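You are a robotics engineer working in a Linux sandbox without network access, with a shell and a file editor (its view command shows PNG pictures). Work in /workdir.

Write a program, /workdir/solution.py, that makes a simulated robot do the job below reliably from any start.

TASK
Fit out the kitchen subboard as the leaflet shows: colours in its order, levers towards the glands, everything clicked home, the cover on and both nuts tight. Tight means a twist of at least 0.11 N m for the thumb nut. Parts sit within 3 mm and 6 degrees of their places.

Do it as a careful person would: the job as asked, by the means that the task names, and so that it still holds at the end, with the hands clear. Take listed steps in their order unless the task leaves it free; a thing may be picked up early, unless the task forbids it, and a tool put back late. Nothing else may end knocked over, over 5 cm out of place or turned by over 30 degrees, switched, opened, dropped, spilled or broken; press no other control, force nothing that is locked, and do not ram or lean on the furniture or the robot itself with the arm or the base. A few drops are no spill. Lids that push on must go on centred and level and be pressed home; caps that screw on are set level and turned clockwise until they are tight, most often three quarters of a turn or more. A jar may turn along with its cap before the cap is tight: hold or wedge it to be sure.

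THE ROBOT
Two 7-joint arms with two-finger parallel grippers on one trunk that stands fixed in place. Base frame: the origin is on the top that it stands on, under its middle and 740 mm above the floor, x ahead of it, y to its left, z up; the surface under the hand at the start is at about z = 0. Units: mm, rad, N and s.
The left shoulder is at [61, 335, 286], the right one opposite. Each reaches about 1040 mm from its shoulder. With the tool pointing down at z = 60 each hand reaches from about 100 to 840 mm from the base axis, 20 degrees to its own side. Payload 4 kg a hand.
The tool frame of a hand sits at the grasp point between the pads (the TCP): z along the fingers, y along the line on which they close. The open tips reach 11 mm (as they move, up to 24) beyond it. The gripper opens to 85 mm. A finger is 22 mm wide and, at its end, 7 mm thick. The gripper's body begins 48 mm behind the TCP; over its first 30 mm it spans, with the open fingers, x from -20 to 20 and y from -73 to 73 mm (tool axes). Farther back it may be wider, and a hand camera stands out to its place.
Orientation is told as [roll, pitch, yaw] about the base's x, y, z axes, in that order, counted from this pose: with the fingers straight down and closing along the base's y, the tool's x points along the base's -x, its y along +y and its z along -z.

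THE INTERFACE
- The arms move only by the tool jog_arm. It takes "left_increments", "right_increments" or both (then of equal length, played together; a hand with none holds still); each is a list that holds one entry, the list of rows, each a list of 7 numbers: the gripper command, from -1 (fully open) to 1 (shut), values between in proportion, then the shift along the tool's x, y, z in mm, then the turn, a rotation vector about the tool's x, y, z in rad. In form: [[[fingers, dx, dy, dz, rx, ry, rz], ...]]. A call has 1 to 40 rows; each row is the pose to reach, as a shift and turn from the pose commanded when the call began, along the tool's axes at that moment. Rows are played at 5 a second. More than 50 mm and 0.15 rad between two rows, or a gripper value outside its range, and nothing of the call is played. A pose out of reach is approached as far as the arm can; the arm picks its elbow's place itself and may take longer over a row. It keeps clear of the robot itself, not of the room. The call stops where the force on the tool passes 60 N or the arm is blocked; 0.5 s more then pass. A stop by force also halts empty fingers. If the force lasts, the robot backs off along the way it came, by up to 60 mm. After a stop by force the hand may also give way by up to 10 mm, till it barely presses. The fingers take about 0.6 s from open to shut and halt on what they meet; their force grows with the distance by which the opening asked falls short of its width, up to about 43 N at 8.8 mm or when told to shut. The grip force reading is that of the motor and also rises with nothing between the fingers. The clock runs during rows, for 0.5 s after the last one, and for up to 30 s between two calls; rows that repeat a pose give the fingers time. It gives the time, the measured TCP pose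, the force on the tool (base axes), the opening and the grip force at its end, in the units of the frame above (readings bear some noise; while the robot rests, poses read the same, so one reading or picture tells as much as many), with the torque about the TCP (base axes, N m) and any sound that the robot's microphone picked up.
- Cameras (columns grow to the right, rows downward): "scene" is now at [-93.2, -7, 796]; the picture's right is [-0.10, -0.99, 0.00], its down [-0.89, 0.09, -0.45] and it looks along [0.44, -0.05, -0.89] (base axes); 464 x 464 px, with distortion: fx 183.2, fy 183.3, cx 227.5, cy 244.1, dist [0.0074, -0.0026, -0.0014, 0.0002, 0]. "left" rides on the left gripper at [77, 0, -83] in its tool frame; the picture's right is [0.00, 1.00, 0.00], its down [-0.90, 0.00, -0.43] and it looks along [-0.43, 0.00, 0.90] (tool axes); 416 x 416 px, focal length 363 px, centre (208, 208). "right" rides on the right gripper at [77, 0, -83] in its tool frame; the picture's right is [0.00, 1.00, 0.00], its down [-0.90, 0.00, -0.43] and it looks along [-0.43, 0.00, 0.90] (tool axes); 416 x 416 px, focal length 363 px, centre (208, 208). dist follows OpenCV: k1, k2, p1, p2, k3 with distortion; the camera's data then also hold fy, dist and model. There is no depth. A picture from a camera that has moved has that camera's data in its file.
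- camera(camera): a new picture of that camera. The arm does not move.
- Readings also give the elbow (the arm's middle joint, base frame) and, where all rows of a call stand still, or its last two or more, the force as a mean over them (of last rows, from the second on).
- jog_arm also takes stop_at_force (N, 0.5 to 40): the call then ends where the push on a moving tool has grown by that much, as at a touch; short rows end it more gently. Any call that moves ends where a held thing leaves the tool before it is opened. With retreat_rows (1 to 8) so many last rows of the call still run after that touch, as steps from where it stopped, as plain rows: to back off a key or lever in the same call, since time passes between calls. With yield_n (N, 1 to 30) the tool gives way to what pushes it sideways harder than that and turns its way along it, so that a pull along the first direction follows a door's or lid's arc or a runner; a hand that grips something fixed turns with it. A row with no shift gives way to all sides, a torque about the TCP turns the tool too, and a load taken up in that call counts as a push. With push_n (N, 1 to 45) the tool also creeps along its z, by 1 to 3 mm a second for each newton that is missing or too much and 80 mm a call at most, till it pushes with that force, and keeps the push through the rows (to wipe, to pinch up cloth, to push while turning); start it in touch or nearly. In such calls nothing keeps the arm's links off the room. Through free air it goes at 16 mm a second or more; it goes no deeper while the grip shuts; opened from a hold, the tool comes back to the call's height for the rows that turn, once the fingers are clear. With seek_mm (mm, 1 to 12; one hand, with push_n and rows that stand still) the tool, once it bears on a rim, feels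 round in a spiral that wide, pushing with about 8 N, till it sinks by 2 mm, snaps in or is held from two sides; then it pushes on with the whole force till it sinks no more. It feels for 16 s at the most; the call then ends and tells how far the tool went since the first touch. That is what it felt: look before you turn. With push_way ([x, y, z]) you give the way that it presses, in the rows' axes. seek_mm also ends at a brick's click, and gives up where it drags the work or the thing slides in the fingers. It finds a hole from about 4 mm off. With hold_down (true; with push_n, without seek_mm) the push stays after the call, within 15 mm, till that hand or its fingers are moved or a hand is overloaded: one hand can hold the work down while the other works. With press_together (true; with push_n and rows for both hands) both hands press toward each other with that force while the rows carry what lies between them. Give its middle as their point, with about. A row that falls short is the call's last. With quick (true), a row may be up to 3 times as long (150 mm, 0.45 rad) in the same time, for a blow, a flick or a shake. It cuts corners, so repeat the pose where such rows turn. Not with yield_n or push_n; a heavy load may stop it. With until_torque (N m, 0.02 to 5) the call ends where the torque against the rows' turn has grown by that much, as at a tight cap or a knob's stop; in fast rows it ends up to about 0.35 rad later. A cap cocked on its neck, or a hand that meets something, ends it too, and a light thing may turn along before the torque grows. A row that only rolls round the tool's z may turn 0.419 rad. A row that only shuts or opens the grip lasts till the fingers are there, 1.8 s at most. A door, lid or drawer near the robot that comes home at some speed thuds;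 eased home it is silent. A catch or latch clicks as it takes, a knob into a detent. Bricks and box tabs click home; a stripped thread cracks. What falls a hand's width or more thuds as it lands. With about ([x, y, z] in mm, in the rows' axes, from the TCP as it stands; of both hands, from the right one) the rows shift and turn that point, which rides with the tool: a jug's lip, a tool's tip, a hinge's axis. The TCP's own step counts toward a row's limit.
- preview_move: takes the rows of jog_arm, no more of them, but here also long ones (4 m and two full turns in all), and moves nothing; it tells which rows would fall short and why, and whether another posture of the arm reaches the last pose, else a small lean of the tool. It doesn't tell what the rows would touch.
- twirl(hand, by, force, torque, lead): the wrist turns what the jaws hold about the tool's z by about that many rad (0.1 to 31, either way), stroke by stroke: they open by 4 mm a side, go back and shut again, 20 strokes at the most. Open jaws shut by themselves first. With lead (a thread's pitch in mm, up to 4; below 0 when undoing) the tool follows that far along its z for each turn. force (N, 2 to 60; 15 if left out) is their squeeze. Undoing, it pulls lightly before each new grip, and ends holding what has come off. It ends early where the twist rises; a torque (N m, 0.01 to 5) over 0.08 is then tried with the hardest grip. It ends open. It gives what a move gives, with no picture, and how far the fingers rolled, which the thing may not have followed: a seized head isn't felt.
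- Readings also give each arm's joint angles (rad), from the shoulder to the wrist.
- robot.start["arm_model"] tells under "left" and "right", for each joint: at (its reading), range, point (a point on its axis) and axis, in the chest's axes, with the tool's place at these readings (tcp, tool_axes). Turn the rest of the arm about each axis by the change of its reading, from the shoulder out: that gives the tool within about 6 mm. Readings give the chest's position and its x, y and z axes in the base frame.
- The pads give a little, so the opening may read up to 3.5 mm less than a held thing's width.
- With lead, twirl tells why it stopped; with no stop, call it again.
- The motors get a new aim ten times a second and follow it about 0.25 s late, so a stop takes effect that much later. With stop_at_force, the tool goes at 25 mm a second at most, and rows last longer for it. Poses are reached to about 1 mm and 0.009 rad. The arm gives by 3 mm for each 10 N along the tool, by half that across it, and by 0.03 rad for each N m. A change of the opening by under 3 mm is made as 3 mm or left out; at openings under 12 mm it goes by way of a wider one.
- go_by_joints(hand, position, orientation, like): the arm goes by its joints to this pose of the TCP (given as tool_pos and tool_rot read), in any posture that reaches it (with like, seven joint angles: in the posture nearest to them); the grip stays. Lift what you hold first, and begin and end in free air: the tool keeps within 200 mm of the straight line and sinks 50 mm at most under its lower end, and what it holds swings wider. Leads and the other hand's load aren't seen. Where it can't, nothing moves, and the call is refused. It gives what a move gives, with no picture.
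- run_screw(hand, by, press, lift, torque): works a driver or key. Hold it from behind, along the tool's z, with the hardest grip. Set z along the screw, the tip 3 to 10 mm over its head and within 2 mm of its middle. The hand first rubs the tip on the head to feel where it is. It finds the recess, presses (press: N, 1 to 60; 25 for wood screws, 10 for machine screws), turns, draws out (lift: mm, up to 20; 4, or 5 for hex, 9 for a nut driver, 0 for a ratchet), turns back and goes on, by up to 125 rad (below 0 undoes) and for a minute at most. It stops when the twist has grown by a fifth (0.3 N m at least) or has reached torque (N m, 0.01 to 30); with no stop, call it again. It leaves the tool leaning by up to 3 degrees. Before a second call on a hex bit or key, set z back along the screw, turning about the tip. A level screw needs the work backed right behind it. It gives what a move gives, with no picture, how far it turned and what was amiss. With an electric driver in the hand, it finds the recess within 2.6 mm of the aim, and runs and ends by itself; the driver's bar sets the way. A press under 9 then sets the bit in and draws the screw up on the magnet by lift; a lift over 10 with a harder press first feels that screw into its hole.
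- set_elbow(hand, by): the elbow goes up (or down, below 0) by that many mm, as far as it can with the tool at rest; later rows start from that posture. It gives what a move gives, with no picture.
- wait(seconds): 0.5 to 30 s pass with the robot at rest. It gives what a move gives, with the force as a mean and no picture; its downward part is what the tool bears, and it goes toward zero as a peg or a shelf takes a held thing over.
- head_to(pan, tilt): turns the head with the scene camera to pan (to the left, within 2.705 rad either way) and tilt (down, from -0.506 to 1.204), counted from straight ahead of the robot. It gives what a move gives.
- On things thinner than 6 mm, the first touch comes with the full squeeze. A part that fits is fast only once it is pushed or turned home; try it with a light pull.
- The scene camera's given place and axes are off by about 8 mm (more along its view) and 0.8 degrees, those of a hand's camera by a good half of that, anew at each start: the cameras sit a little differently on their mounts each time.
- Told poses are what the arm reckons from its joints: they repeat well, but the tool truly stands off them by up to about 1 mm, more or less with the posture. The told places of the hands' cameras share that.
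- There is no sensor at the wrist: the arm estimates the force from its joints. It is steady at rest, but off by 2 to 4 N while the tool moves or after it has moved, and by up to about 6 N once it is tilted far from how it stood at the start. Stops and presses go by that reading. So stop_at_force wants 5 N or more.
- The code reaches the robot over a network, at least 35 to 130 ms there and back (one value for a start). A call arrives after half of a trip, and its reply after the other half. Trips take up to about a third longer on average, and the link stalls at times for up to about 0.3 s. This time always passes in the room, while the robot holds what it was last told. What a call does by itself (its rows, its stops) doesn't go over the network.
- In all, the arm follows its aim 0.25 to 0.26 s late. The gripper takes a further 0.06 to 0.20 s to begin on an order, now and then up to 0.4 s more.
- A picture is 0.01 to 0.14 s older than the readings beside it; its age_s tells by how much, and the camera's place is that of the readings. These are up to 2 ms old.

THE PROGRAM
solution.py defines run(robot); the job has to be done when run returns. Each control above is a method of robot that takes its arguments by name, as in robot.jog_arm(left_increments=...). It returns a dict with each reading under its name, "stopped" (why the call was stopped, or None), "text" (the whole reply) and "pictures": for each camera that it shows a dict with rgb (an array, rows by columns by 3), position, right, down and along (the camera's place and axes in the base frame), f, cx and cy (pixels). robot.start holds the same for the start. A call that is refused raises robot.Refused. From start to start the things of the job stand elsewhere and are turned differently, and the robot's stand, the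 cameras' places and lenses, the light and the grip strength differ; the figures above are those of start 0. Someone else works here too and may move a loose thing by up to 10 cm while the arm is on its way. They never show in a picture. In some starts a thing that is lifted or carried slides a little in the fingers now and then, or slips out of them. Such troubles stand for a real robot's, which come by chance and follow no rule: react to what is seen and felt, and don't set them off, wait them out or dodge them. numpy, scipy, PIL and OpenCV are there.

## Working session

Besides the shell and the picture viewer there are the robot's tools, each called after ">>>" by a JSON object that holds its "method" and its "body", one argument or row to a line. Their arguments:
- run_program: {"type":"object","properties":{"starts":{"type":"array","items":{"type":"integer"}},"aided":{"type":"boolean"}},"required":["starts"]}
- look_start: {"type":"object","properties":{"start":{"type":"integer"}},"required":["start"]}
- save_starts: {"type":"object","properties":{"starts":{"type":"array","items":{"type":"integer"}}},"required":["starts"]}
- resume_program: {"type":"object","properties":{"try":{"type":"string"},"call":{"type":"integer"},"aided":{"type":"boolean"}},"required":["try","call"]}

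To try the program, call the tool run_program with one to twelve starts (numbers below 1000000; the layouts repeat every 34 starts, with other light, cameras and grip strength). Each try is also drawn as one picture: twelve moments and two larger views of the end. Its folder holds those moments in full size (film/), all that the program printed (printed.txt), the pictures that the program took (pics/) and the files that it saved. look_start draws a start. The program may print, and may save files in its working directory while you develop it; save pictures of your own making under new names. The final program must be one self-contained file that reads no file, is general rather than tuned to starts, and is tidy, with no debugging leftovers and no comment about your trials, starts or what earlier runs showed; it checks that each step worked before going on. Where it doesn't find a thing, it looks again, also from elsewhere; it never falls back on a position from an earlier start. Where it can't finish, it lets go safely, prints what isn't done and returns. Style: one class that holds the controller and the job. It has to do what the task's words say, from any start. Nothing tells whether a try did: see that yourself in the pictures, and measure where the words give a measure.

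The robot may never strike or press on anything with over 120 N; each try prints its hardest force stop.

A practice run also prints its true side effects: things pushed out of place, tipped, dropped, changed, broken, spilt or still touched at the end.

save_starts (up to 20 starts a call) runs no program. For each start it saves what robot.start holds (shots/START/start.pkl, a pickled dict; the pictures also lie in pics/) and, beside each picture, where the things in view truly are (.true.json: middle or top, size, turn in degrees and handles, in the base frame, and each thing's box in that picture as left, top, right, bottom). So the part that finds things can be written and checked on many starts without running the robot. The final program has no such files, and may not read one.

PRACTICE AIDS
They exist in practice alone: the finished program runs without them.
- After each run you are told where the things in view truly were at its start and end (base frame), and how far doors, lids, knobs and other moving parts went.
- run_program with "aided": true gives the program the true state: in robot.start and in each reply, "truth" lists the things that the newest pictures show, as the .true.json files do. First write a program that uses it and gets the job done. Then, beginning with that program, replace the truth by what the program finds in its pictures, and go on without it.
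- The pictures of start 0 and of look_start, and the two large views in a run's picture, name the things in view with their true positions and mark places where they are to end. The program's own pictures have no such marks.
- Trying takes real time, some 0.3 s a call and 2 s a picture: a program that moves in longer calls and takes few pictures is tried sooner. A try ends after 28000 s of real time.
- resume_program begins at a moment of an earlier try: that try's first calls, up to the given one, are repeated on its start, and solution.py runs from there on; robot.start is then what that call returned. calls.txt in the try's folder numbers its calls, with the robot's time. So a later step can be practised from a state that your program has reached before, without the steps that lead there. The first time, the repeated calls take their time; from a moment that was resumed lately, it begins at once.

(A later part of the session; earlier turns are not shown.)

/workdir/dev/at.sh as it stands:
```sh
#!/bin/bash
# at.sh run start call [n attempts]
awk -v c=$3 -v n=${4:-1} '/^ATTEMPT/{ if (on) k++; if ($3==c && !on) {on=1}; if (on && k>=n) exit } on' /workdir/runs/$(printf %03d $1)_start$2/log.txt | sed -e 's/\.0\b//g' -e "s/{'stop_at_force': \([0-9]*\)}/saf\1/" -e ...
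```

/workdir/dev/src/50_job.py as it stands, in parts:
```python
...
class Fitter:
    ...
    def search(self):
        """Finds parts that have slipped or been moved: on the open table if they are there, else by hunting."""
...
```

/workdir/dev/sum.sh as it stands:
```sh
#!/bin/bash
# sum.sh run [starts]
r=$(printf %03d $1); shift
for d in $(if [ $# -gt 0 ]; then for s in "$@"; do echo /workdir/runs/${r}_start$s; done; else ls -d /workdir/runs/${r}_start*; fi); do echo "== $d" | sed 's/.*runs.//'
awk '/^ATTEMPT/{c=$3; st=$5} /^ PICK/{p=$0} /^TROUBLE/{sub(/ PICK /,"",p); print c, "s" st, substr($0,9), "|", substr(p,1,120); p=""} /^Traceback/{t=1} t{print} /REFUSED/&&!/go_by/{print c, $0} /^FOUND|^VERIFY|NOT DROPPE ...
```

>>> {"method": "run_program", "body": {
  "starts": [104,108,109,110,112,113,114,115]
}}

```text
start 104: the program ran to its end; ended at 2136 s after 786 calls; force stops 0; side effects: none; picture: runs/023_start104/film.png
truly, at the start (base frame, mm): cable gland middle [432.0, -222.0, 10.0], turned -38.0 degrees; cable gland middle [237.0, -320.0, 10.0], turned -134.0 degrees; cable gland middle [403.0, -368.0, 10.0], turned 18.0 degrees; board cover middle [238.0, -529.0, 23.0], turned -162.0 degrees; red main switch middle [187.0, 353.0, 18.0], turned -26.0 degrees; black safety module middle [82.0, 131.0, 18.0], turned 52.0 degrees; green breaker middle [348.0, 219.0, 38.0], turned -87.0 degrees; green breaker middle [238.0, 143.0, 38.0], turned -79.0 degrees; blue breaker middle [351.0, 115.0, 38.0], turned -90.0 degrees; blue breaker middle [192.0, 251.0, 38.0], turned -98.0 degrees; blue breaker middle [367.0, 171.0, 38.0], turned -100.0 degrees; orange breaker middle [109.0, 6.0, 38.0], turned -68.0 degrees; yellow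 breaker middle [354.0, 280.0, 38.0], turned -92.0 degrees; yellow breaker middle [222.0, 200.0, 38.0], turned -82.0 degrees; end bracket middle [466.0, 79.0, 5.0], turned -168.0 degrees; blue neutral bar middle [413.0, 355.0, 7.0], turned -152.0 degrees
truly, at the end (base frame, mm): cable gland middle [239.0, -121.0, 20.0], turned -90.0 degrees; cable gland middle [238.0, -37.0, 20.0], turned 90.0 degrees; cable gland middle [239.0, -163.0, 20.0], turned -90.0 degrees; cable gland middle [239.0, -79.0, 20.0], turned 90.0 degrees; board cover middle [327.0, -100.0, 53.0], turned -90.0 degrees; red main switch middle [327.0, -10.0, 45.0], turned -90.0 degrees; black safety module middle [327.0, -46.0, 45.0], turned -90.0 degrees; green breaker middle [327.0, -73.0, 45.0], turned -90.0 degrees; green breaker middle [327.0, -91.0, 45.0], turned -90.0 degrees; blue breaker middle [327.0, -109.0, 45.0], turned -90.0 degrees; blue breaker middle [327.0, -145.0, 45.0], turned -90.0 degrees; blue breaker middle [327.0, -127.0, 45.0], turned -90.0 degrees; orange breaker middle [327.0, -163.0, 45.0], turned -90.0 degrees; yellow breaker middle [327.0, -199.0, 45.0], turned -90.0 degrees; yellow breaker middle [327.0, -181.0, 45.0], turned -90.0 degrees; end bracket middle [327.0, -213.0, 24.0], turned -89.0 degrees
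left 0 troubles 5 calls 782 pictures 179 real 2232 cpu 239

start 108: the program ran to its end; ended at 1993 s after 728 calls; force stops 0; side effects: none; picture: runs/023_start108/film.png
truly, at the start (base frame, mm): cable gland middle [308.0, -459.0, 10.0], turned 138.0 degrees; cable gland middle [89.0, -227.0, 10.0], turned -24.0 degrees; board cover middle [331.0, -752.0, 23.0], turned 165.0 degrees; red main switch middle [162.0, 138.0, 18.0], turned -126.0 degrees; black safety module middle [416.0, 240.0, 18.0], turned 87.0 degrees; green breaker middle [465.0, -32.0, 38.0], turned -97.0 degrees; green breaker middle [230.0, -57.0, 38.0], turned -86.0 degrees; blue breaker middle [425.0, -137.0, 38.0], turned -111.0 degrees; blue breaker middle [348.0, 27.0, 38.0], turned -88.0 degrees; blue breaker middle [333.0, -81.0, 38.0], turned -93.0 degrees; orange breaker middle [216.0, -97.0, 38.0], turned -88.0 degrees; yellow breaker middle [345.0, 89.0, 38.0], turned -95.0 degrees; yellow breaker middle [229.0, 29.0, 38.0], turned -100.0 degrees; end bracket middle [114.0, -3.0, 5.0], turned 150.0 degrees; blue neutral bar middle [452.0, 44.0, 7.0], turned 95.0 degrees; green earth bar middle [578.0, 19.0, 7.0], turned 62.0 degrees
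truly, at the end (base frame, mm): cable gland middle [238.0, -321.0, 20.0], turned -90.0 degrees; cable gland middle [238.0, -279.0, 20.0], turned -90.0 degrees; cable gland middle [239.0, -237.0, 20.0], turned -90.0 degrees; board cover middle [326.0, -299.0, 53.0], turned -90.0 degrees; red main switch middle [327.0, -210.0, 45.0], turned -90.0 degrees; black safety module middle [327.0, -246.0, 45.0], turned -90.0 degrees; green breaker middle [327.0, -273.0, 45.0], turned -90.0 degrees; green breaker middle [327.0, -291.0, 45.0], turned -90.0 degrees; blue breaker middle [327.0, -309.0, 45.0], turned -90.0 degrees; blue breaker middle [327.0, -327.0, 45.0], turned -90.0 degrees; blue breaker middle [327.0, -345.0, 45.0], turned -90.0 degrees; orange breaker middle [327.0, -363.0, 45.0], turned -90.0 degrees; yellow breaker middle [327.0, -381.0, 45.0], turned -90.0 degrees; yellow breaker middle [327.0, -399.0, 45.0], turned -90.0 degrees; thumb nut middle [391.0, -416.0, 70.0], turned -162.0 degrees; thumb nut middle [263.0, -184.0, 70.0], turned 137.0 degrees
left 0 troubles 3 calls 728 pictures 162 real 2101 cpu 210

start 109: the program ran to its end; ended at 1929 s after 708 calls; force stops 0; side effects: none; picture: runs/023_start109/film.png
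truly, at the start (base frame, mm): cable gland middle [123.0, 134.0, 10.0], turned 45.0 degrees; cable gland middle [455.0, 136.0, 10.0], turned -113.0 degrees; cable gland middle [178.0, 183.0, 10.0], turned -153.0 degrees; cable gland middle [448.0, -28.0, 10.0], turned -119.0 degrees; board cover middle [306.0, -355.0, 23.0], turned 81.0 degrees; red main switch middle [607.0, 330.0, 18.0], turned -60.0 degrees; black safety module middle [469.0, 619.0, 18.0], turned 42.0 degrees; green breaker middle [367.0, 414.0, 38.0], turned -99.0 degrees; green breaker middle [169.0, 353.0, 38.0], turned -100.0 degrees; blue breaker middle [407.0, 315.0, 38.0], turned -83.0 degrees; blue breaker middle [197.0, 451.0, 38.0], turned -87.0 degrees; blue breaker middle [297.0, 349.0, 38.0], turned -69.0 degrees; orange breaker middle [227.0, 279.0, 38.0], turned -85.0 degrees; yellow breaker middle [341.0, 479.0, 38.0], turned -72.0 degrees; yellow breaker middle [254.0, 403.0, 38.0], turned -100.0 degrees; end bracket middle [647.0, 488.0, 5.0], turned 127.0 degrees
truly, at the end (base frame, mm): cable gland middle [239.0, 79.0, 20.0], turned 90.0 degrees; cable gland middle [239.0, 163.0, 20.0], turned -90.0 degrees; cable gland middle [239.0, 121.0, 20.0], turned -90.0 degrees; cable gland middle [239.0, 37.0, 20.0], turned -90.0 degrees; board cover middle [327.0, 99.0, 53.0], turned 90.0 degrees; red main switch middle [327.0, 190.0, 45.0], turned -90.0 degrees; black safety module middle [327.0, 154.0, 45.0], turned -90.0 degrees; green breaker middle [327.0, 127.0, 45.0], turned -90.0 degrees; green breaker middle [327.0, 109.0, 45.0], turned -90.0 degrees; blue breaker middle [327.0, 91.0, 45.0], turned -90.0 degrees; blue breaker middle [327.0, 55.0, 45.0], turned -90.0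 degrees; blue breaker middle [327.0, 73.0, 45.0], turned -90.0 degrees; orange breaker middle [327.0, 37.0, 45.0], turned -90.0 degrees; yellow breaker middle [327.0, 19.0, 45.0], turned -90.0 degrees; yellow breaker middle [327.0, 1.0, 45.0], turned -90.0 degrees; end bracket middle [327.0, -13.0, 24.0], turned 90.0 degrees
left 0 troubles 6 calls 706 pictures 159 real 1984 cpu 186

start 110: the program ran to its end; ended at 2062 s after 721 calls; force stops 0; side effects: none; picture: runs/023_start110/film.png
truly, at the start (base frame, mm): cable gland middle [118.0, 110.0, 10.0], turned 135.0 degrees; cable gland middle [504.0, 18.0, 10.0], turned -177.0 degrees; cable gland middle [22.0, 248.0, 10.0], turned -61.0 degrees; board cover middle [385.0, -204.0, 23.0], turned 150.0 degrees; black safety module middle [94.0, 641.0, 18.0], turned -10.0 degrees; green breaker middle [343.0, 520.0, 38.0], turned -85.0 degrees; green breaker middle [218.0, 449.0, 38.0], turned -85.0 degrees; blue breaker middle [355.0, 385.0, 38.0], turned -84.0 degrees; blue breaker middle [349.0, 447.0, 38.0], turned -103.0 degrees; orange breaker middle [197.0, 404.0, 38.0], turned -97.0 degrees; yellow breaker middle [351.0, 569.0, 38.0], turned -92.0 degrees; yellow breaker middle [190.0, 535.0, 38.0], turned -103.0 degrees; end bracket middle [139.0, 265.0, 5.0], turned -101.0 degrees; blue neutral bar middle [430.0, 570.0, 7.0], turned 105.0 degrees; green earth bar middle [638.0, 594.0, 7.0], turned 116.0 degrees; thumb nut middle [131.0, 173.0, 8.0], turned -81.0 degrees
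truly, at the end (base frame, mm): board cover middle [326.0, 200.0, 53.0], turned 90.0 degrees; red main switch middle [327.0, 290.0, 45.0], turned -90.0 degrees; black safety module middle [327.0, 254.0, 45.0], turned -90.0 degrees; green breaker middle [327.0, 227.0, 45.0], turned -90.0 degrees; green breaker middle [327.0, 209.0, 45.0], turned -90.0 degrees; blue breaker middle [327.0, 173.0, 45.0], turned -90.0 degrees; blue breaker middle [327.0, 155.0, 45.0], turned -90.0 degrees; blue breaker middle [327.0, 191.0, 45.0], turned -90.0 degrees; orange breaker middle [327.0, 137.0, 45.0], turned -90.0 degrees; yellow breaker middle [327.0, 101.0, 45.0], turned -90.0 degrees; yellow breaker middle [327.0, 119.0, 45.0], turned -90.0 degrees; thumb nut middle [263.0, 316.0, 70.0], turned 145.0 degrees; thumb nut middle [391.0, 84.0, 70.0], turned -112.0 degrees
left 0 troubles 0 calls 721 pictures 156 real 2148 cpu 225

start 112: the program ran to its end; ended at 1922 s after 707 calls; force stops 0; side effects: none; picture: runs/023_start112/film.png
truly, at the start (base frame, mm): cable gland middle [229.0, 56.0, 10.0], turned 1.0 degrees; cable gland middle [391.0, -120.0, 10.0], turned 88.0 degrees; cable gland middle [-34.0, 69.0, 10.0], turned 4.0 degrees; cable gland middle [110.0, -188.0, 10.0], turned -32.0 degrees; board cover middle [232.0, -560.0, 23.0], turned -136.0 degrees; red main switch middle [217.0, 374.0, 18.0], turned 152.0 degrees; black safety module middle [75.0, 224.0, 18.0], turned 91.0 degrees; green breaker middle [351.0, 172.0, 38.0], turned -88.0 degrees; green breaker middle [189.0, 110.0, 38.0], turned -95.0 degrees; blue breaker middle [354.0, 37.0, 38.0], turned -90.0 degrees; blue breaker middle [230.0, 257.0, 38.0],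 turned -96.0 degrees; blue breaker middle [339.0, 89.0, 38.0], turned -77.0 degrees; orange breaker middle [108.0, -39.0, 38.0], turned -101.0 degrees; yellow breaker middle [316.0, 215.0, 38.0], turned -84.0 degrees; yellow breaker middle [65.0, 78.0, 38.0], turned -109.0 degrees; end bracket middle [385.0, 331.0, 5.0], turned -64.0 degrees
truly, at the end (base frame, mm): cable gland middle [189.0, -171.0, 20.0], turned 90.0 degrees; cable gland middle [189.0, -129.0, 20.0], turned 90.0 degrees; cable gland middle [189.0, -213.0, 20.0], turned -90.0 degrees; board cover middle [278.0, -151.0, 53.0], turned -90.0 degrees; red main switch middle [277.0, -60.0, 45.0], turned -90.0 degrees; black safety module middle [277.0, -96.0, 45.0], turned -90.0 degrees; green breaker middle [277.0, -123.0, 45.0], turned -90.0 degrees; green breaker middle [277.0, -141.0, 45.0], turned -90.0 degrees; blue breaker middle [277.0, -159.0, 45.0], turned -90.0 degrees; blue breaker middle [277.0, -195.0, 45.0], turned -90.0 degrees; blue breaker middle [277.0, -177.0, 45.0], turned -90.0 degrees; orange breaker middle [277.0, -213.0, 45.0], turned -89.0 degrees; yellow breaker middle [277.0, -231.0, 45.0], turned -90.0 degrees; yellow breaker middle [277.0, -249.0, 45.0], turned -90.0 degrees; thumb nut middle [341.0, -266.0, 70.0], turned 167.0 degrees; thumb nut middle [213.0, -34.0, 70.0], turned -165.0 degrees
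left 0 troubles 0 calls 707 pictures 151 real 2050 cpu 195

start 113: the program ran to its end; ended at 2190 s after 784 calls; force stops 0; side effects: none; picture: runs/023_start113/film.png
truly, at the start (base frame, mm): cable gland middle [46.0, 185.0, 10.0], turned -157.0 degrees; cable gland middle [148.0, 206.0, 10.0], turned -95.0 degrees; cable gland middle [207.0, -116.0, 10.0], turned -121.0 degrees; cable gland middle [109.0, 223.0, 10.0], turned -80.0 degrees; board cover middle [389.0, -382.0, 23.0], turned 77.0 degrees; red main switch middle [475.0, 515.0, 18.0], turned -93.0 degrees; black safety module middle [214.0, 470.0, 18.0], turned -94.0 degrees; green breaker middle [355.0, 365.0, 38.0], turned -102.0 degrees; green breaker middle [249.0, 306.0, 38.0], turned -100.0 degrees; blue breaker middle [338.0, 229.0, 38.0], turned -80.0 degrees; blue breaker middle [335.0, 452.0, 38.0], turned -92.0 degrees; blue breaker middle [390.0, 279.0, 38.0], turned -88.0 degrees; orange breaker middle [216.0, 249.0, 38.0], turned -82.0 degrees; yellow breaker middle [384.0, 408.0, 38.0], turned -92.0 degrees; yellow breaker middle [198.0, 383.0, 38.0], turned -81.0 degrees; end bracket middle [453.0, 335.0, 5.0], turned 19.0 degrees
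truly, at the end (base frame, mm): cable gland middle [239.0, 71.0, 20.0], turned 90.0 degrees; cable gland middle [239.0, -13.0, 20.0], turned -90.0 degrees; cable gland middle [239.0, 114.0, 20.0], turned -90.0 degrees; cable gland middle [239.0, 29.0, 20.0], turned 90.0 degrees; board cover middle [326.0, 51.0, 53.0], turned 90.0 degrees; red main switch middle [327.0, 140.0, 45.0], turned -90.0 degrees; black safety module middle [327.0, 104.0, 45.0], turned -90.0 degrees; green breaker middle [327.0, 59.0, 45.0], turned -90.0 degrees; green breaker middle [327.0, 77.0, 45.0], turned -90.0 degrees; blue breaker middle [327.0, 23.0, 45.0], turned -90.0 degrees; blue breaker middle [327.0, 5.0, 45.0], turned -90.0 degrees; blue breaker middle [327.0, 41.0, 45.0], turned -90.0 degrees; orange breaker middle [327.0, -13.0, 45.0], turned -90.0 degrees; yellow breaker middle [327.0, -31.0, 45.0], turned -90.0 degrees; yellow breaker middle [327.0, -49.0, 45.0], turned -90.0 degrees; end bracket middle [327.0, -63.0, 24.0], turned -90.0 degrees
left 0 troubles 8 calls 784 pictures 169 real 2266 cpu 227

start 114: the program ran to its end; ended at 2301 s after 824 calls; force stops 0; side effects: none; picture: runs/023_start114/film.png
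truly, at the start (base frame, mm): cable gland middle [251.0, 103.0, 10.0], turned -6.0 degrees; cable gland middle [204.0, 134.0, 10.0], turned 118.0 degrees; board cover middle [283.0, -49.0, 23.0], turned 15.0 degrees; red main switch middle [555.0, 696.0, 18.0], turned -85.0 degrees; black safety module middle [104.0, 732.0, 18.0], turned 157.0 degrees; green breaker middle [354.0, 616.0, 38.0], turned -85.0 degrees; green breaker middle [179.0, 558.0, 38.0], turned -80.0 degrees; blue breaker middle [377.0, 489.0, 38.0], turned -91.0 degrees; blue breaker middle [217.0, 692.0, 38.0], turned -90.0 degrees; blue breaker middle [416.0, 567.0, 38.0], turned -98.0 degrees; orange breaker middle [280.0, 536.0, 38.0], turned -87.0 degrees; yellow breaker middle [360.0, 663.0, 38.0], turned -88.0 degrees; yellow breaker middle [222.0, 636.0, 38.0], turned -85.0 degrees; end bracket middle [407.0, 743.0, 5.0], turned -54.0 degrees; blue neutral bar middle [329.0, 751.0, 7.0], turned -112.0 degrees; green earth bar middle [535.0, 595.0, 7.0], turned -57.0 degrees
truly, at the end (base frame, mm): cable gland middle [239.0, 363.0, 20.0], turned -90.0 degrees; cable gland middle [239.0, 321.0, 20.0], turned 90.0 degrees; cable gland middle [239.0, 237.0, 20.0], turned 89.0 degrees; cable gland middle [239.0, 279.0, 20.0], turned 90.0 degrees; board cover middle [328.0, 301.0, 53.0], turned 90.0 degrees; red main switch middle [327.0, 390.0, 45.0], turned -90.0 degrees; black safety module middle [327.0, 354.0, 45.0], turned -90.0 degrees; green breaker middle [327.0, 327.0, 45.0], turned -90.0 degrees; green breaker middle [327.0, 309.0, 45.0], turned -90.0 degrees; blue breaker middle [327.0, 255.0, 45.0], turned -90.0 degrees; blue breaker middle [327.0, 273.0, 45.0], turned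 -90.0 degrees; blue breaker middle [327.0, 291.0, 45.0], turned -90.0 degrees; orange breaker middle [327.0, 237.0, 45.0], turned -90.0 degrees; yellow breaker middle [327.0, 219.0, 45.0], turned -90.0 degrees; yellow breaker middle [327.0, 201.0, 45.0], turned -90.0 degrees; thumb nut middle [391.0, 184.0, 70.0], turned 164.0 degrees
left 0 troubles 4 calls 824 pictures 202 real 2383 cpu 298

start 115: the program ran to its end; ended at 1798 s after 671 calls; force stops 1, the hardest at 97 N; side effects: none; picture: runs/023_start115/film.png
truly, at the start (base frame, mm): cable gland middle [200.0, 384.0, 10.0], turned 123.0 degrees; cable gland middle [158.0, 262.0, 10.0], turned -51.0 degrees; cable gland middle [226.0, 126.0, 10.0], turned 87.0 degrees; board cover middle [259.0, -116.0, 23.0], turned -104.0 degrees; red main switch middle [38.0, 556.0, 18.0], turned 156.0 degrees; black safety module middle [101.0, 746.0, 18.0], turned 152.0 degrees; green breaker middle [361.0, 611.0, 38.0], turned -92.0 degrees; green breaker middle [191.0, 558.0, 38.0], turned -80.0 degrees; blue breaker middle [337.0, 477.0, 38.0], turned -77.0 degrees; blue breaker middle [271.0, 703.0, 38.0], turned -88.0 degrees; blue breaker middle [297.0, 552.0, 38.0], turned -79.0 degrees; orange breaker middle [217.0, 493.0, 38.0], turned -83.0 degrees; yellow breaker middle [421.0, 538.0, 38.0], turned -69.0 degrees; end bracket middle [437.0, 773.0, 5.0], turned 56.0 degrees; blue neutral bar middle [495.0, 609.0, 7.0], turned -155.0 degrees; green earth bar middle [553.0, 713.0, 7.0], turned 58.0 degrees
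truly, at the end (base frame, mm): cable gland middle [239.0, 237.0, 20.0], turned -90.0 degrees; cable gland middle [238.0, 321.0, 20.0], turned 91.0 degrees; cable gland middle [238.0, 279.0, 20.0], turned 90.0 degrees; cable gland middle [239.0, 363.0, 20.0], turned 90.0 degrees; board cover middle [328.0, 301.0, 53.0], turned -90.0 degrees; red main switch middle [327.0, 390.0, 45.0], turned -90.0 degrees; black safety module middle [327.0, 354.0, 45.0], turned -90.0 degrees; green breaker middle [327.0, 327.0, 45.0], turned -90.0 degrees; green breaker middle [327.0, 309.0, 45.0], turned -90.0 degrees; blue breaker middle [327.0, 255.0, 45.0], turned -90.0 degrees; blue breaker middle [327.0, 291.0, 45.0], turned -90.0 degrees; blue breaker middle [327.0, 273.0, 45.0], turned -90.0 degrees; orange breaker middle [327.0, 237.0, 45.0], turned -90.0 degrees; yellow breaker middle [327.0, 219.0, 45.0], turned -90.0 degrees; yellow breaker middle [327.0, 201.0, 45.0], turned -90.0 degrees; thumb nut middle [263.0, 416.0, 70.0], turned 47.0 degrees
left 0 troubles 2 calls 671 pictures 148 real 1894 cpu 175
```

```bash
cd /workdir; rm -rf dev/src_bak3; cp -r dev/src dev/src_bak3; dev/sum.sh 23 | cut -c1-170; grep -n -B12 -A6 "passes\|60 N\|force on the tool passed\|too great" runs/023_start115/log.txt | sed -e 's/\.0\b//g' -e 's/, /,/g' | cut -c1-220 | head -40; grep -h -o "stopped=.*" runs/023_start115/log.txt | sed 's/[0-9]\+/N/g' | cut -c1-120 | sort | uniq -c
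```

```text
023_start104
150 s3 the gland slipped out | left gland@[236,-319,9.9] yaw46 up[0,0,1] s0.58 w11 tilt 3>3 cost 5 open 27 SEAT
   FOUND 3 views ['gland@[128,-316,5.5] yaw-137 up[0,1,0] s0.65'] 
168 s3 the gland slipped out | right gland@[403,-368,10.1] yaw-162 up[0,0,1] s0.68 w11 tilt 8>8 cost 8 open 27 SEAT
   FOUND 8 views ['gland@[251,-64.7,13.3] yaw90 up[0,0,1] s0.40 STRAY'] 
   FOUND 1 views ['gland@[467,1,10] yaw-2 up[0,0,1] s0.44'] 
396 s8 the green breaker slipped out | left green breaker@[348,218,38.1] yaw-87 up[0,0,1] s0.51 w45 tilt 0>0 cost 10 open 61 SEAT
   FOUND 1 views ['green breaker@[403,222,38] yaw-89 up[0,0,1] s0.45'] 
617 s16 the end bracket slipped out | right end bracket@[346,199,17] yaw180 up[0,0,1] s1.00 w52 tilt 0>0 cost 21 open 68 SEAT
   FOUND 1 views ['end bracket@[397.6,169,5] yaw51 up[1,0,0] s0.53'] 
631 s16 the end bracket slipped out | left end bracket@[397.6,169,5] yaw51 up[1,0,0] s0.53 w52 tilt 45>45 cost 67 open 68 to [546,280,2
   FOUND 1 views ['end bracket@[539,263,5] yaw101 up[1,0,0] s0.62'] 
023_start108
71 s0 the blue bar slipped out | left blue bar@[586,160,10.6] yaw90 up[0,0,1] s1.00 w14 tilt 3>3 cost 13 open 30 SEAT
   FOUND 1 views ['blue bar@[585,107,10.5] yaw70 up[0,0,1] s0.57'] 
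234 s5 the gland couldn't be taken as planned | left gland@[88,-227,10] yaw156 up[0,0,1] s0.73 w11 tilt 23>22 cost 38 open 27 SEAT
336 s7 the black module slipped out | left black module@[414,238,17.7] yaw-88 up[1,0,0] s0.65 w45 tilt 3>3 cost 31 open 61 to [547,158,20
   FOUND 1 views ['black module@[495.9,164,17.7] yaw96 up[1,0,0] s0.68'] 
023_start109
271 s7 the black module slipped out | left black module@[469,619,17.8] yaw21 up[1,0,0] s0.55 w45 tilt 0>0 cost 43 open 61 to [546,323,20
   FOUND 1 views ['black module@[478,628,17.8] yaw-35 up[1,0,0] s0.64'] 
286 s7 the black module slipped out | left black module@[478,628,17.8] yaw-35 up[1,0,0] s0.64 w45 tilt 0>0 cost 41 open 61 to [546,323,2
   FOUND 1 views ['black module@[480,630,17.8] yaw-93 up[1,0,0] s0.65'] 
402 s10 the blue breaker slipped out | right blue breaker@[295,348,38] yaw-69 up[0,0,1] s0.61 w45 tilt 8>8 cost 12 open 61 SEAT
   FOUND 1 views ['blue breaker@[331,371,38] yaw-67 up[0,0,1] s0.60'] 
483 s13 the orange breaker slipped out | right orange breaker@[226,279,38.2] yaw-85 up[0,0,1] s0.51 w45 tilt 0>0 cost 12 open 61 SEAT
   FOUND 1 views ['orange breaker@[226,275,38] yaw-84 up[0,0,1] s0.60'] 
499 s13 the orange breaker slipped out | right orange breaker@[226,275,38] yaw-84 up[0,0,1] s0.60 w45 tilt 0>0 cost 10 open 61 SEAT
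   FOUND 1 views ['orange breaker@[221,316.6,8.8] yaw-5 up[1,0,0] s0.62'] 
600 s16 the end bracket slipped out | left end bracket@[646,488,5] yaw-162 up[1,0,0] s0.52 w52 tilt 60>30 cost 52 open 68 SEAT
   FOUND 1 views ['end bracket@[445,392,5] yaw116 up[1,0,0] s0.63'] 
023_start110
023_start112
023_start113
258 s6 the hand was held up on its way | left red module@[474,516,17.7] yaw-54 up[1,0,0] s0.66 w45 tilt 45>45 cost 45 open 61 to [227,-209,2
   FOUND 1 views ['red module@[462,434,17.7] yaw30 up[1,0,0] s0.59'] 
269 s6 the hand was held up on its way | left red module@[462,434,17.7] yaw30 up[1,0,0] s0.59 w49 tilt 0>0 cost 38 open 65 to [208,-242,20]
269 s6 the hand was held up on its way | 
269 s6 the hand was held up on its way | 
346 s7 the black module couldn't be taken as planned | right black module@[213,471,17.7] yaw-94 up[1,0,0] s0.64 w45 tilt 30>60 cost 51 open 61 to [227,-209
348 s7 the black module couldn't be taken as planned | right black module@[212,471,17.7] yaw-76 up[1,0,0] s0.66 w45 tilt 30>60 cost 57 open 61 to [227,-209
365 s7 the black module slipped out | left black module@[227,-208.9,38] yaw90 up[0,0,1] s1.00 w45 tilt 0>0 cost 8 open 61 SEAT
   FOUND 1 views ['black module@[225,-149,17.7] yaw-15 up[-1,0,0] s0.59'] 
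521 s12 the blue breaker slipped out | left blue breaker@[335,452,37.9] yaw-92 up[0,0,1] s0.61 w45 tilt 0>0 cost 11 open 61 SEAT
   FOUND 1 views ['blue breaker@[469,134,8.8] yaw-26 up[-1,0,0] s0.74'] 
023_start114
   FOUND 1 views ['gland@[508,2,10] yaw0 up[0,0,1] s0.65'] 
249 s5 the gland wasn't where it had been | left gland@[64,439,5.5] yaw-121 up[0,1,0] s0.44 w28 tilt 45>45 cost 44 open 44 to [508,1,2]
   VERIFY 629 thumb nut False 4
596 s18 the thumb nut isn't in its place | left thumb nut@[387,-38,8] yaw120 up[0,0,1] s1.00 w25 tilt 3>3 cost 15 open 41 SEAT
   FOUND 1 views ['thumb nut@[224.2,403,8.1] yaw11 up[0,0,1] s0.49'] 
631 s18 the thumb nut couldn't be taken as planned | right thumb nut@[113.3,211,8.1] yaw-1 up[0,0,1] s0.57 w25 tilt 3>3 cost 29 open 41 to [268,41,2]
678 s19 the thumb nut wasn't where it had been | right thumb nut@[224.2,403,8.1] yaw11 up[0,0,1] s0.49 w26 tilt 11>11 cost 27 open 42 ROUGH
   FOUND 35 views ['thumb nut@[-5.5,440,10.6] yaw92 up[1,0,1] s0.42 STRAY'] 
   FOUND 3 views ['thumb nut@[388,-39,12.9] yaw33 up[1,0,0] s0.43'] 
023_start115
198 s4 the gland couldn't be taken as planned | right gland@[158,261,9.6] yaw129 up[0,0,1] s0.72 w11 tilt 8>7 cost 7 open 27 SEAT
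410 s13 the orange breaker slipped out | left orange breaker@[217,492,38] yaw-83 up[0,0,1] s0.50 w45 tilt 8>7 cost 19 open 61 SEAT
   FOUND 1 views ['orange breaker@[231,543,8.7] yaw-118 up[1,0,0] s0.61'] 
791-    enclosure [0.45,-0.27,0] [0,-0,-0.02]
792-    settle [0.3,0.3,0.5] [-0.2,0.4,-0.1]
793-   534 t1161 l jog 2r [0.7,-0.5,0.5] {'stop_at_force': 10} -> [327.2,196.2,88.5] F [2,-2,0] w 45.1
794-    settle [0.5,1,0.1] [0.2,-0.1,-0]
795-   535 t1162 l jog 2r [0.4,-0.7,0.1] {'stop_at_force': 10} -> [327.1,196.2,88.5] F [2,-2,0] w 45.1
796-   536 t1163 l jog 2r [0.2,-0.2,10] {'stop_at_force': 7} -> [326.1,196,83.8] F [1,-1,2] w 45.1 stopped=stopped in row 2 (left hand): the force on the tool changed by as much as was asked; the commanded pose now lies 
797-    over [0.66,-0.32,3.38] [0.1,-0,-0]
798-    over [1.08,-0.34,3.38] [0.1,-0,-0]
799-   537 t1165 l jog 9r [0,0,0] {'push_n': 18} -> [326.2,195.8,83.7] F [-4,0,18] w 45.1
800-   538 t1168 l jog 9r [0,0,0] {'push_n': 27} -> [325.8,195.7,83.3] F [-5,0,25] w 45.1
801-   539 t1170 l jog 9r [0,0,0] {'push_n': 36} -> [325.1,195.9,82.8] F [-8,2,35] w 44.8
802-   540 t1172 l jog 9r [0,0,0] {'push_n': 45} -> [324.5,195.8,82.1] F [-11,1,42] w 44.8
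803:   541 t1174 l jog 7r [0,-0,3]  -> [326.9,195.7,77.3] F [3,0,4] w 44.8 stopped=stopped in row 3 (left hand): the force on the tool passed its limit at 97 N (the readings are from after the stop); the commanded pose i
804-   542 t1175 l jog 2r [0,0,0]  -> [326.7,195.7,76.4] F [1,-0,2] w 52.1
805-   543 t1176 l jog 4r [1.9,0.1,-50.2]  -> [326.5,198,127.3] F [1,1,0] w 52.1
806-   544 t1178 l jog 2r [0,0,0]  -> [326,197.6,126.8] F [1,0,1] w 85
807-   545 picture left
808-ATTEMPT call 545 step 16 end bracket t1178 cpu 157
809- PICK left end bracket@[438,774.4,4.9] yaw-13 up[1,-0,-0] s0.60 w29 tilt 0>0 cost 35 open 45 to [523,-30,7]
     20 stopped=stopped in row N (left hand): the force on the tool changed by as much as was asked; the commanded pose now lies
      1 stopped=stopped in row N (left hand): the force on the tool passed its limit at N N (the readings are from after the sto
      1 stopped=stopped in row N (left hand): the held thing left the tool; the commanded pose is now the measured one
      4 stopped=stopped in row N (right hand): the force on the tool changed by as much as was asked; the commanded pose now lie
      4 stopped=the twist at the wrist rose to the torque asked for fingers rolled=N.N
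```

```bash
cd /workdir/dev; export OMP_NUM_THREADS=1; cat > t_touch.py <<'EOF'
import re,glob,sys,collections,numpy as np
R=collections.defaultdict(list)
for run in sys.argv[1:]:
  for f in sorted(glob.glob(f'/workdir/runs/{int(run):03d}_start*/log.txt')):
    L=open(f).read().split('\n'); seat=False
    for i,l in enumerate(L):
        if l.startswith('ATTEMPT'): name=l.split(' t')[0].split()[-1] if 'nut' not in l else 'nut'
        if l.startswith(' PICK'): seat='SEAT' in l
        if seat and "force': 7" in l and L[i+1].strip().startswith('over'):
            o=eval(re.search(r'\[.*?\]',L[i+1])[0]); z0=float(re.search(r'-> \[.*?, .*?, (.*?)\]',l)[1]); ev='L' if 'snap' in l else ''; z=z0
            for m in L[i+1:i+14]:
                if 'picture' in m or 'settle' in m or 'twi' in m: break
                if p:=re.search(r"push_n': (\d+)",m): ev+=f"{p[1]}{'!' if 'snap' in m else ''} "; z=float(re.search(r'-> \[.*?, .*?, (.*?)\]',m)[1])
                elif ' 7r' in m: ev+='X'+'!'*('snap' in m)
            R[name].append((o[2],o[0],o[1],z0-z,ev.strip(),f.split('/')[-2][1:].replace('_start',':')+':'+l.split()[0]))
for k,v in R.items():
    h=np.array([x[0] for x in v]); print(k,len(v),np.percentile(h,[0,10,50,90,100]).round(1),dict(collections.Counter(x[4].split()[-1] if x[4] else '' for x in v)))
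    for x in sorted(v)[::-1][:7]:
        if x[0]>np.median(h)+1.1: print('    h%.1f x%.1f y%.1f sank %.1f'%x[:4],*x[4:])
EOF
python3 t_touch.py 22 23; W=150 ./at.sh 23 113 258 2 | grep -v " go_\|picture" | cut -c1-130 | head -42
```

```text
bar 32 [0.4 0.7 1.5 2.4 3. ] {'27!': 19, '18!': 13}
    h3.0 x1.1 y0.6 sank 1.1 18 27! 23:113:105
    h3.0 x0.2 y-0.8 sank 1.2 18 27! 23:113:159
gland 66 [-1.5 -0.8  0.   1.1 20.3] {'25': 64, '14': 2}
    h20.3 x-0.2 y0.7 sank 0.1 14 22:68:243
    h20.0 x0.1 y0.6 sank 16.3 14 23:114:268
    h19.5 x-0.3 y0.4 sank 19.6 14 18 25 22:68:249
    h17.2 x1.2 y0.5 sank 18.3 14 18 25 23:110:233
    h9.1 x0.7 y0.1 sank 8.1 14 18 25 22:72:192
    h1.5 x-0.4 y-0.1 sank 0.2 18 25 23:113:250
    h1.1 x0.0 y-0.3 sank 0.1 18 25 22:87:315
module 33 [0.1 0.8 1.6 2.7 5.3] {'45!': 9, '36!': 17, '27!': 6, 'X': 1}
    h5.3 x0.4 y-0.2 sank 5.2 14 18 27 36 45! 22:68:274
    h2.9 x-0.5 y0.1 sank 1.3 18 27 36! 23:113:419
    h2.8 x-0.4 y0.6 sank 1.4 18 27 36! 23:113:336
    h2.8 x-1.4 y-0.2 sank 1.7 18 27 36! 22:69:295
breaker 128 [-0.2  0.7  1.5  2.4  6.5] {'18!': 50, '27!': 57, '36!': 14, 'L18': 3, '14': 1, 'X': 2, 'X!': 1}
    h6.5 x0.3 y-0.3 sank 0.1 14 22:73:383
    h3.4 x0.7 y-0.3 sank 1.7 18 27 36 45 X! 23:115:536
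    h3.3 x1.3 y0.8 sank 2.5 18 27 36 45 X 23:115:524
    h3.2 x-0.2 y0.3 sank 1.6 18 27 36! 23:113:634
    h3.0 x-0.2 y-0.3 sank 1.5 18 27 36! 23:113:443
    h3.0 x-0.5 y-0.1 sank 1.4 18 27! 23:113:492
    h2.9 x0.5 y0.5 sank 1.3 18! 23:113:471
bracket 15 [0.4 0.6 1.6 2.5 3.8] {'18!': 10, 'L18': 4, '18': 1}
    h3.8 x3.2 y0.3 sank 4.7 14! 18 23:115:577
    h2.9 x-0.1 y-0.1 sank 1.2 18! 23:113:706
cover 17 [-1.  -0.6  0.2  5.1 12. ] {'20': 15, '14': 2}
    h12.0 x0.1 y-0.1 sank 4.7 14 23:115:603
    h10.9 x-0.1 y0.3 sank 3.7 14 23:115:610
nut 31 [3.3 4.  5.  6.7 7.7] {'': 29, '14': 2}
    h7.7 x0.3 y-0.7 sank 2.5 14 22:71:655
    h7.2 x-0.4 y0.0 sank 2.1 14 22:71:617
    h7.0 x0.1 y0.1 sank 0.0  23:113:752
    h6.7 x-1.0 y0.3 sank 0.0  23:113:773
    h6.4 x0.7 y-0.1 sank 0.0  23:114:615
ATTEMPT call 258 step 6 red module t649 cpu 116
 PICK left red module@[474.5,516.6,17.7] yaw-54 up[1,0,0] s0.66 w45 tilt 45>45 cost 45 open 61 to [227,-209,2]
 again red module@[474.6,514.5,17.7] yaw-62 up[1,0,0] s0.71 shift [0.1,-2.1,0]
 264 t664 l jog 2r [0,0,0] -> [469.8,446.3,128.6] F [-3,0,-2] w 61.1
 265 t668 l jog 6r [40.1,-0.1,85.4] saf10 -> [471.8,468.2,54.6] F [-3,0,-1] w 61.1 STOP
TROUBLE the hand was held up on its way
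 266 t670 l jog 4r [-37.1,-0.3,-67.4] -> [470.2,446.2,129.5] F [-2,-1,-2] w 61.1
SEARCH call 266 ['red module'] [[475,515,18]]
 267 t671 l jog 2r [0,0,0] -> [469.5,446,128.7] F [-1,0,-1] w 85.1
 new red module@[462.3,434.2,17.7] yaw30 up[1,0,0] s0.59
FOUND 1 views ['red module@[462.3,434.2,17.7] yaw30 up[1,0,0] s0.59'] missing []
ATTEMPT call 269 step 6 red module t675 cpu 120
 PICK left red module@[462.3,434.2,17.7] yaw30 up[1,0,0] s0.59 w49 tilt 0>0 cost 38 open 65 to [208,-242,20]
 again red module@[462.1,434.2,17.7] yaw-162 up[1,0,0] s0.64 shift [-0.2,0,0]
 272 t684 l jog 2r [0,0,0] -> [498.2,445,125.8] F [-2,0,2] w 65.3
 273 t690 l jog 6r [-1,-0.8,100] saf10 -> [496,445.5,26.3] F [-1,1,0] w 65.3
 274 t691 l jog 2r [0,0,0] -> [496.5,445.8,26.8] F [-1,0,0] w 48.6
 measure shift [0.02,-0.16,0] turn [0,0,0] support 0.49
 276 t694 l jog 7r [0.4,0,-104.7] -> [497.1,445.6,131.6] F [-1,0,-2] w 48.6
 measure shift [1.91,-0.08,9.67] turn [0,-10.4,0] support 0.31
 280 t707 l jog 8r [-7.9,0.5,81.8] saf10 -> [197.4,-207.1,56.7] F [-3,2,-1] w 48.6 STOP
TROUBLE the hand was held up on its way
 281 t708 l jog 4r [15.5,-0.3,-88.3] -> [196.9,-206.6,146.4] F [-2,-1,-2] w 48.6
 measure shift [-0.07,-0.01,0.85] turn [0,0.8,0] support 0.38
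 284 t723 l jog 7r [-16,-0.2,94.6] saf10 -> [480.5,-198.2,56.1] F [-1,-2,6] w 48.6
TROUBLE the hand was held up on its way
 285 t724 l jog 5r [11.4,0.1,-90] -> [480.3,-193.9,140.7] F [-2,0,-3] w 48.6
 measure shift [-0.28,-0.01,-0.19] turn [0,0.3,0] support 0.39
 290 t739 l jog 7r [-15.5,0.1,95.9] saf10 -> [618.2,428.4,54.5] F [-2,-3,8] w 48.6
TROUBLE the hand was held up on its way
 291 t740 l jog 5r [12.2,-0.1,-91.3] -> [614.5,430.5,141.5] F [-2,-1,-1] w 48.6
 measure shift [0.08,0.01,-0.84] turn [0,-0.9,0] support 0.46
 294 t756 l jog 7r [-15.8,0,96.4] saf10 -> [372.8,580.2,52.5] F [-3,2,7] w 48.6
 295 t757 l jog 2r [-4.2,-0.2,18.9] saf7 -> [373.4,579.7,44.6] F [-2,0,1] w 48.6 STOP
 over [1.48,-0.52,0.82] [0,0.2,-0.3]
 296 t758 l jog 2r [0,0,0] -> [372.2,578.5,44.2] F [-2,2,0] w 65.3
 297 t760 l jog 5r [6.3,-0.1,-83.7] -> [372.6,570.3,128.5] F [-2,-1,-2] w 65.3
```

```bash
cd /workdir/dev; W=150 ./at.sh 23 114 596 1 | grep -v "picture" | cut -c1-150 | head -48
```

```text
ATTEMPT call 596 step 18 thumb nut t1294 cpu 180
 PICK left thumb nut@[387.6,-38.8,8] yaw120 up[0,0,1] s1.00 w25 tilt 3>3 cost 15 open 41 SEAT
 597 t1298 r go_ -> [392.4,-500.3,246.3] F [-1,0,0] w 41.4
 598 t1302 r go_ -> [36.2,-614.1,340.1] F [-1,0,-1] w 41.4
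 599 t1305 l go_ -> [313.1,598.6,290.1] F [-3,2,-1] w 84.7
 600 t1308 l go_ -> [501.5,320.6,218.6] F [0,0,-1] w 84.7
 601 t1311 l go_ -> [389.4,-42.4,130] F [-2,0,1] w 84.7
 again thumb nut@[387.1,-40.1,8] yaw121 up[0,0,1] s1.00 shift [-0.5,-1.3,0]
 603 t1312 l jog 2r [0,0,0] -> [389.6,-41.9,130.2] F [-3,0,1] w 41
 604 t1317 l jog 6r [3.3,1.2,100.7] saf10 -> [387.4,-40.7,29] F [-1,-2,-2] w 41
 605 t1319 l jog 2r [0,0,0] -> [387.9,-40.4,29.4] F [-1,-1,-1] w 25.5
 measure shift [0.31,0,0] turn [0,0,0] support 0.29
 607 t1321 l jog 7r [-5.3,0.2,-104.9] -> [387,-40.1,134.2] F [1,1,1] w 25.5
 608 t1323 l go_ -> [414.7,246.6,142.4] F [0,2,1] w 25.5
 609 t1326 l go_ -> [264.6,417.3,134.6] F [1,2,1] w 25.5
 measure shift [0,0,0] turn [0,0,0] support 0.28
 enclosure [0.08,-0.07,0] [0,0,0.01]
 611 t1328 l jog 4r [1,-0.1,30.9] saf10 -> [263.6,417.4,103.4] F [0,-1,0] w 25.5
 measure shift [0,0,0] turn [0,0,0] support 0.28
 enclosure [0,0.08,0] [0,0,-0.01]
 settle [0.4,-0.4,-0.3] [0.1,0.1,0]
 613 t1330 l jog 2r [0.4,0.5,-0.3] saf10 -> [265,417.2,103.5] F [-1,0,0] w 25.5
 settle [-0.7,0.4,-0.2] [0.1,0.1,0]
 614 t1331 l jog 2r [-0.7,-0.4,-0.2] saf10 -> [264.4,416.7,103.5] F [-1,-1,0] w 25.5
 615 t1332 l jog 2r [0.7,-0.1,13.9] saf7 -> [263.7,416.7,98.1] F [0,-3,0] w 25.5 STOP
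 over [0.68,-0.06,6.41] [-0.4,0.1,0]
 over [0.7,-0.03,6.41] [-0.4,0.1,0]
 616 t1358 l twi {'by': 31,'force': 15,'torque': 0.3,'lead': 1} -> [260.4,426.3,102.5] F [-1,0,-1] w 0 stopped=the grip shut on nothing fingers rolled
 .1] | chest position: [-0.1,0.1,285.6] | chest axes: [[1,0,0],[0,1,0],[0,0,1]] | head pan,tilt: [0.588,1.058] | fingers rolled: 4.712 | strokes: 2 | 
 617 t1360 l twi {'by': 31,'force': 15,'torque': 0.3,'lead': 1} -> [260.4,426.3,102.5] F [-2,0,-1] w 0 stopped=the jaws are shut,and hold nothing
 position: [-0.1,0.1,285.6] | chest axes: [[1,0,0],[0,1,0],[0,0,1]] | head pan,tilt: [0.588,1.058] | fingers rolled: 0 | strokes: 0 | stopped: the jaw
 618 t1361 l jog 2r [0,0,0] -> [260.4,426.2,102.5] F [-2,0,-1] w 31.9
 619 t1365 l jog 15r [9.5,0.8,-34.2] -> [266.5,418,136.4] F [1,0,2] w 31.9
 620 t1367 l jog 2r [0,0,0] -> [266.6,417.9,136.4] F [1,0,2] w 85.1
 622 t1370 l go_ -> [264.3,417.8,187.8] F [-1,1,-2] w 85.1
 624 t1376 l go_ -> [244.9,431.4,184.8] F [-1,1,-1] w 85.1
 626 t1386 l go_ -> [271.2,394,185] F [0,0,-1] w 85.1
 628 t1392 l go_ -> [278.1,461.1,178] F [-2,2,1] w 85.1
VERIFY 629 thumb nut False 4
TROUBLE the thumb nut isn't in its place
SEARCH call 629 ['thumb nut'] [[264,417,71]]
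 630 t1394 l go_ -> [316.6,498.6,328.3] F [-2,0,1] w 85.1
 new thumb nut@[224.2,403,8.1] yaw11 up[0,0,1] s0.49
FOUND 1 views ['thumb nut@[224.2,403,8.1] yaw11 up[0,0,1] s0.49'] missing []
```

```bash
cd /workdir/dev; export OMP_NUM_THREADS=1; cat > t_a.py <<'EOF'
import re,glob,sys,collections,numpy as np
Z=lambda l:float(re.search(r'-> \[.*?, .*?, (.*?)\]',l)[1])
A=[]
for run in (22,23):
  for f in sorted(glob.glob(f'/workdir/runs/{int(run):03d}_start*/log.txt')):
    L=open(f).read().split('\n'); seat=False; out=[]; nuts=[]
    for i,l in enumerate(L):
        if l.startswith('ATTEMPT'): name=l.split(' t')[0].split()[-1] if 'nut' not in l else 'nut'
        if l.startswith(' PICK'): seat='SEAT' in l; hand=l.split()[1][0]
        if seat and "force': 7" in l and L[i+1].strip().startswith('over'):
            h=eval(re.search(r'\[.*?\]',L[i+1])[0])[2]; z0=Z(l); H=[]; ok='snap' in l; tw=[]
            for m in L[i+1:i+22]:
                if 'picture' in m or 'settle' in m: break
                if ' twi ' in m: tw.append(h-z0+Z(m))
                if re.search(r"push_n': (18|27|36|45)",m) or ' 7r' in m and ' 3] ' in m.replace('.0',''):
                    H.append(h-z0+Z(m)); ok|='snap' in m
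            if name=='nut': nuts.append(f'{h:.1f}>{tw[-1]:.1f}/{len(tw)}' if tw else '-')
            elif name in('module','breaker') and H:
                if ok and len(H)>1: A.append((H[0],H[-2],H[-1],h))
                out.append(f'{hand}{H[-1]:.1f}' if ok else f'[{hand} FAIL {np.round(H,1).tolist()}]')
    print(f.split('/')[-2][1:].replace('_start',':'),*out,'|',*nuts)
A=np.array(A); print(np.percentile(A,[0,5,50,95,100],0).round(1).T, np.percentile(A[:,1]-A[:,2],[0,5,50,95,100]).round(1))
EOF
python3 t_a.py; grep -n "push_n': 45" -A1 ../runs/02[23]_start*/log.txt | grep " 7r" | sed -e 's/\.0\b//g' -e 's/, /,/g' | cut -c1-150
```

```text
22:68 l0.1 l0.5 l0.5 r0.6 r0.7 r0.5 r0.6 l0.6 l0.4 l-0.3 | 5.1>1.7/4 5.0>0.3/4
22:69 l1.1 l0.8 l0.7 r0.5 r0.4 r0.6 r0.3 r0.6 r-0.2 r0.7 | 4.9>6.3/4 5.7>2.5/4
22:71 r0.1 l0.2 l0.8 r0.4 r0.4 r0.9 l1.0 l0.5 l0.4 r0.1 | 7.2>4.0/4 7.7>1.9/4
22:72 l0.6 r0.5 r1.2 r0.4 r1.2 r0.7 r1.4 r0.8 r1.1 r1.1 | 5.5>4.0/4 5.4>4.3/4
22:73 r-0.6 [l FAIL [1.1, 0.9, 0.1, -0.1]] l-0.4 l-0.5 r-0.8 r-0.4 r-0.4 r-0.5 r-0.5 r-1.1 r-1.4 | 4.2>-5.1/4 3.3>0.3/4
22:77 l0.2 l-0.5 l0.3 l-0.5 l-0.2 r-0.1 r-0.5 r-0.7 r0.2 r-0.3 | 3.8>3.9/4 6.0>-0.4/4
22:84 r0.9 l0.3 l0.2 r0.4 r1.2 r0.7 r0.9 r0.6 r0.6 r0.8 | 3.8>-4.0/4 5.6>2.7/4
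22:87 l0.9 l0.9 l0.4 l0.8 l0.7 l0.5 l0.3 |
23:104 l0.4 l0.0 l0.9 l0.1 l0.4 l0.2 r0.4 r0.5 r0.4 r0.2 | 4.9>2.5/4 4.8>3.3/4
23:108 l-0.2 l0.0 l-0.3 l-0.3 l0.4 r-0.1 r-0.5 r-0.5 r0.1 r-0.9 r-0.2 | 4.8>4.8/4 5.9>-0.5/4
23:109 r-0.7 l-0.1 l0.0 r-0.1 l-0.2 l0.1 l-0.0 r-0.1 l-0.0 r-0.5 | 4.6>-0.2/4 5.0>0.5/4
23:110 r-0.4 l0.2 l-0.0 l-0.0 l-0.2 l0.4 r0.1 r0.2 r0.2 l-0.4 | 4.5>-2.2/4 5.0>-0.7/4
23:112 r-0.9 l-0.2 l-0.3 l0.7 l-0.3 l0.1 r-0.1 l0.0 l-0.2 l-0.0 | 4.0>2.3/4 4.8>-2.3/4
23:113 r1.4 r1.6 r1.5 l1.6 l1.6 l1.3 l1.8 r0.4 l1.6 r1.2 | 7.0>-3.7/4 6.7>-3.7/4
23:114 l-0.3 l0.9 l-0.0 l0.3 l0.4 l0.4 l0.4 l0.1 l0.4 l0.5 | 6.4>10.8/2 4.7>5.4/4 5.3>-1.3/4
23:115 l-3.8 l-1.6 l-0.1 l-0.2 l-0.3 l-0.6 l-1.0 r0.0 l-0.5 [l FAIL [3.2, 2.9, 1.0, 0.8, 0.8]] l-3.1 | 4.1>5.3/4 4.0>2.1/4
[[-0.7  0.3  1.2  2.5  3.3]
 [-1.3  0.2  1.2  2.4  2.8]
 [-3.8 -0.9  0.1  1.4  1.6]
 [ 0.1  0.6  1.5  2.9  5.3]] [0.7 0.8 1.  1.3 4.8]
../runs/022_start73/log.txt-467-   323 t787 l jog 7r [1.6,0,2.6]  -> [327.4,-66.8,82.4] F [-6,7,48] w 44.8
../runs/023_start108/log.txt-834-   567 t1282 r jog 7r [0,0,3]  -> [327.3,-404.4,78.8] F [-10,-0,51] w 44.7
../runs/023_start115/log.txt-784-   529 t1156 l jog 7r [-0,0,3]  -> [332.1,195.4,82] F [2,5,50] w 45.1
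../runs/023_start115/log.txt-803-   541 t1174 l jog 7r [0,-0,3]  -> [326.9,195.7,77.3] F [3,0,4] w 44.8 stopped=stopped in row 3 (left hand): the forc
```

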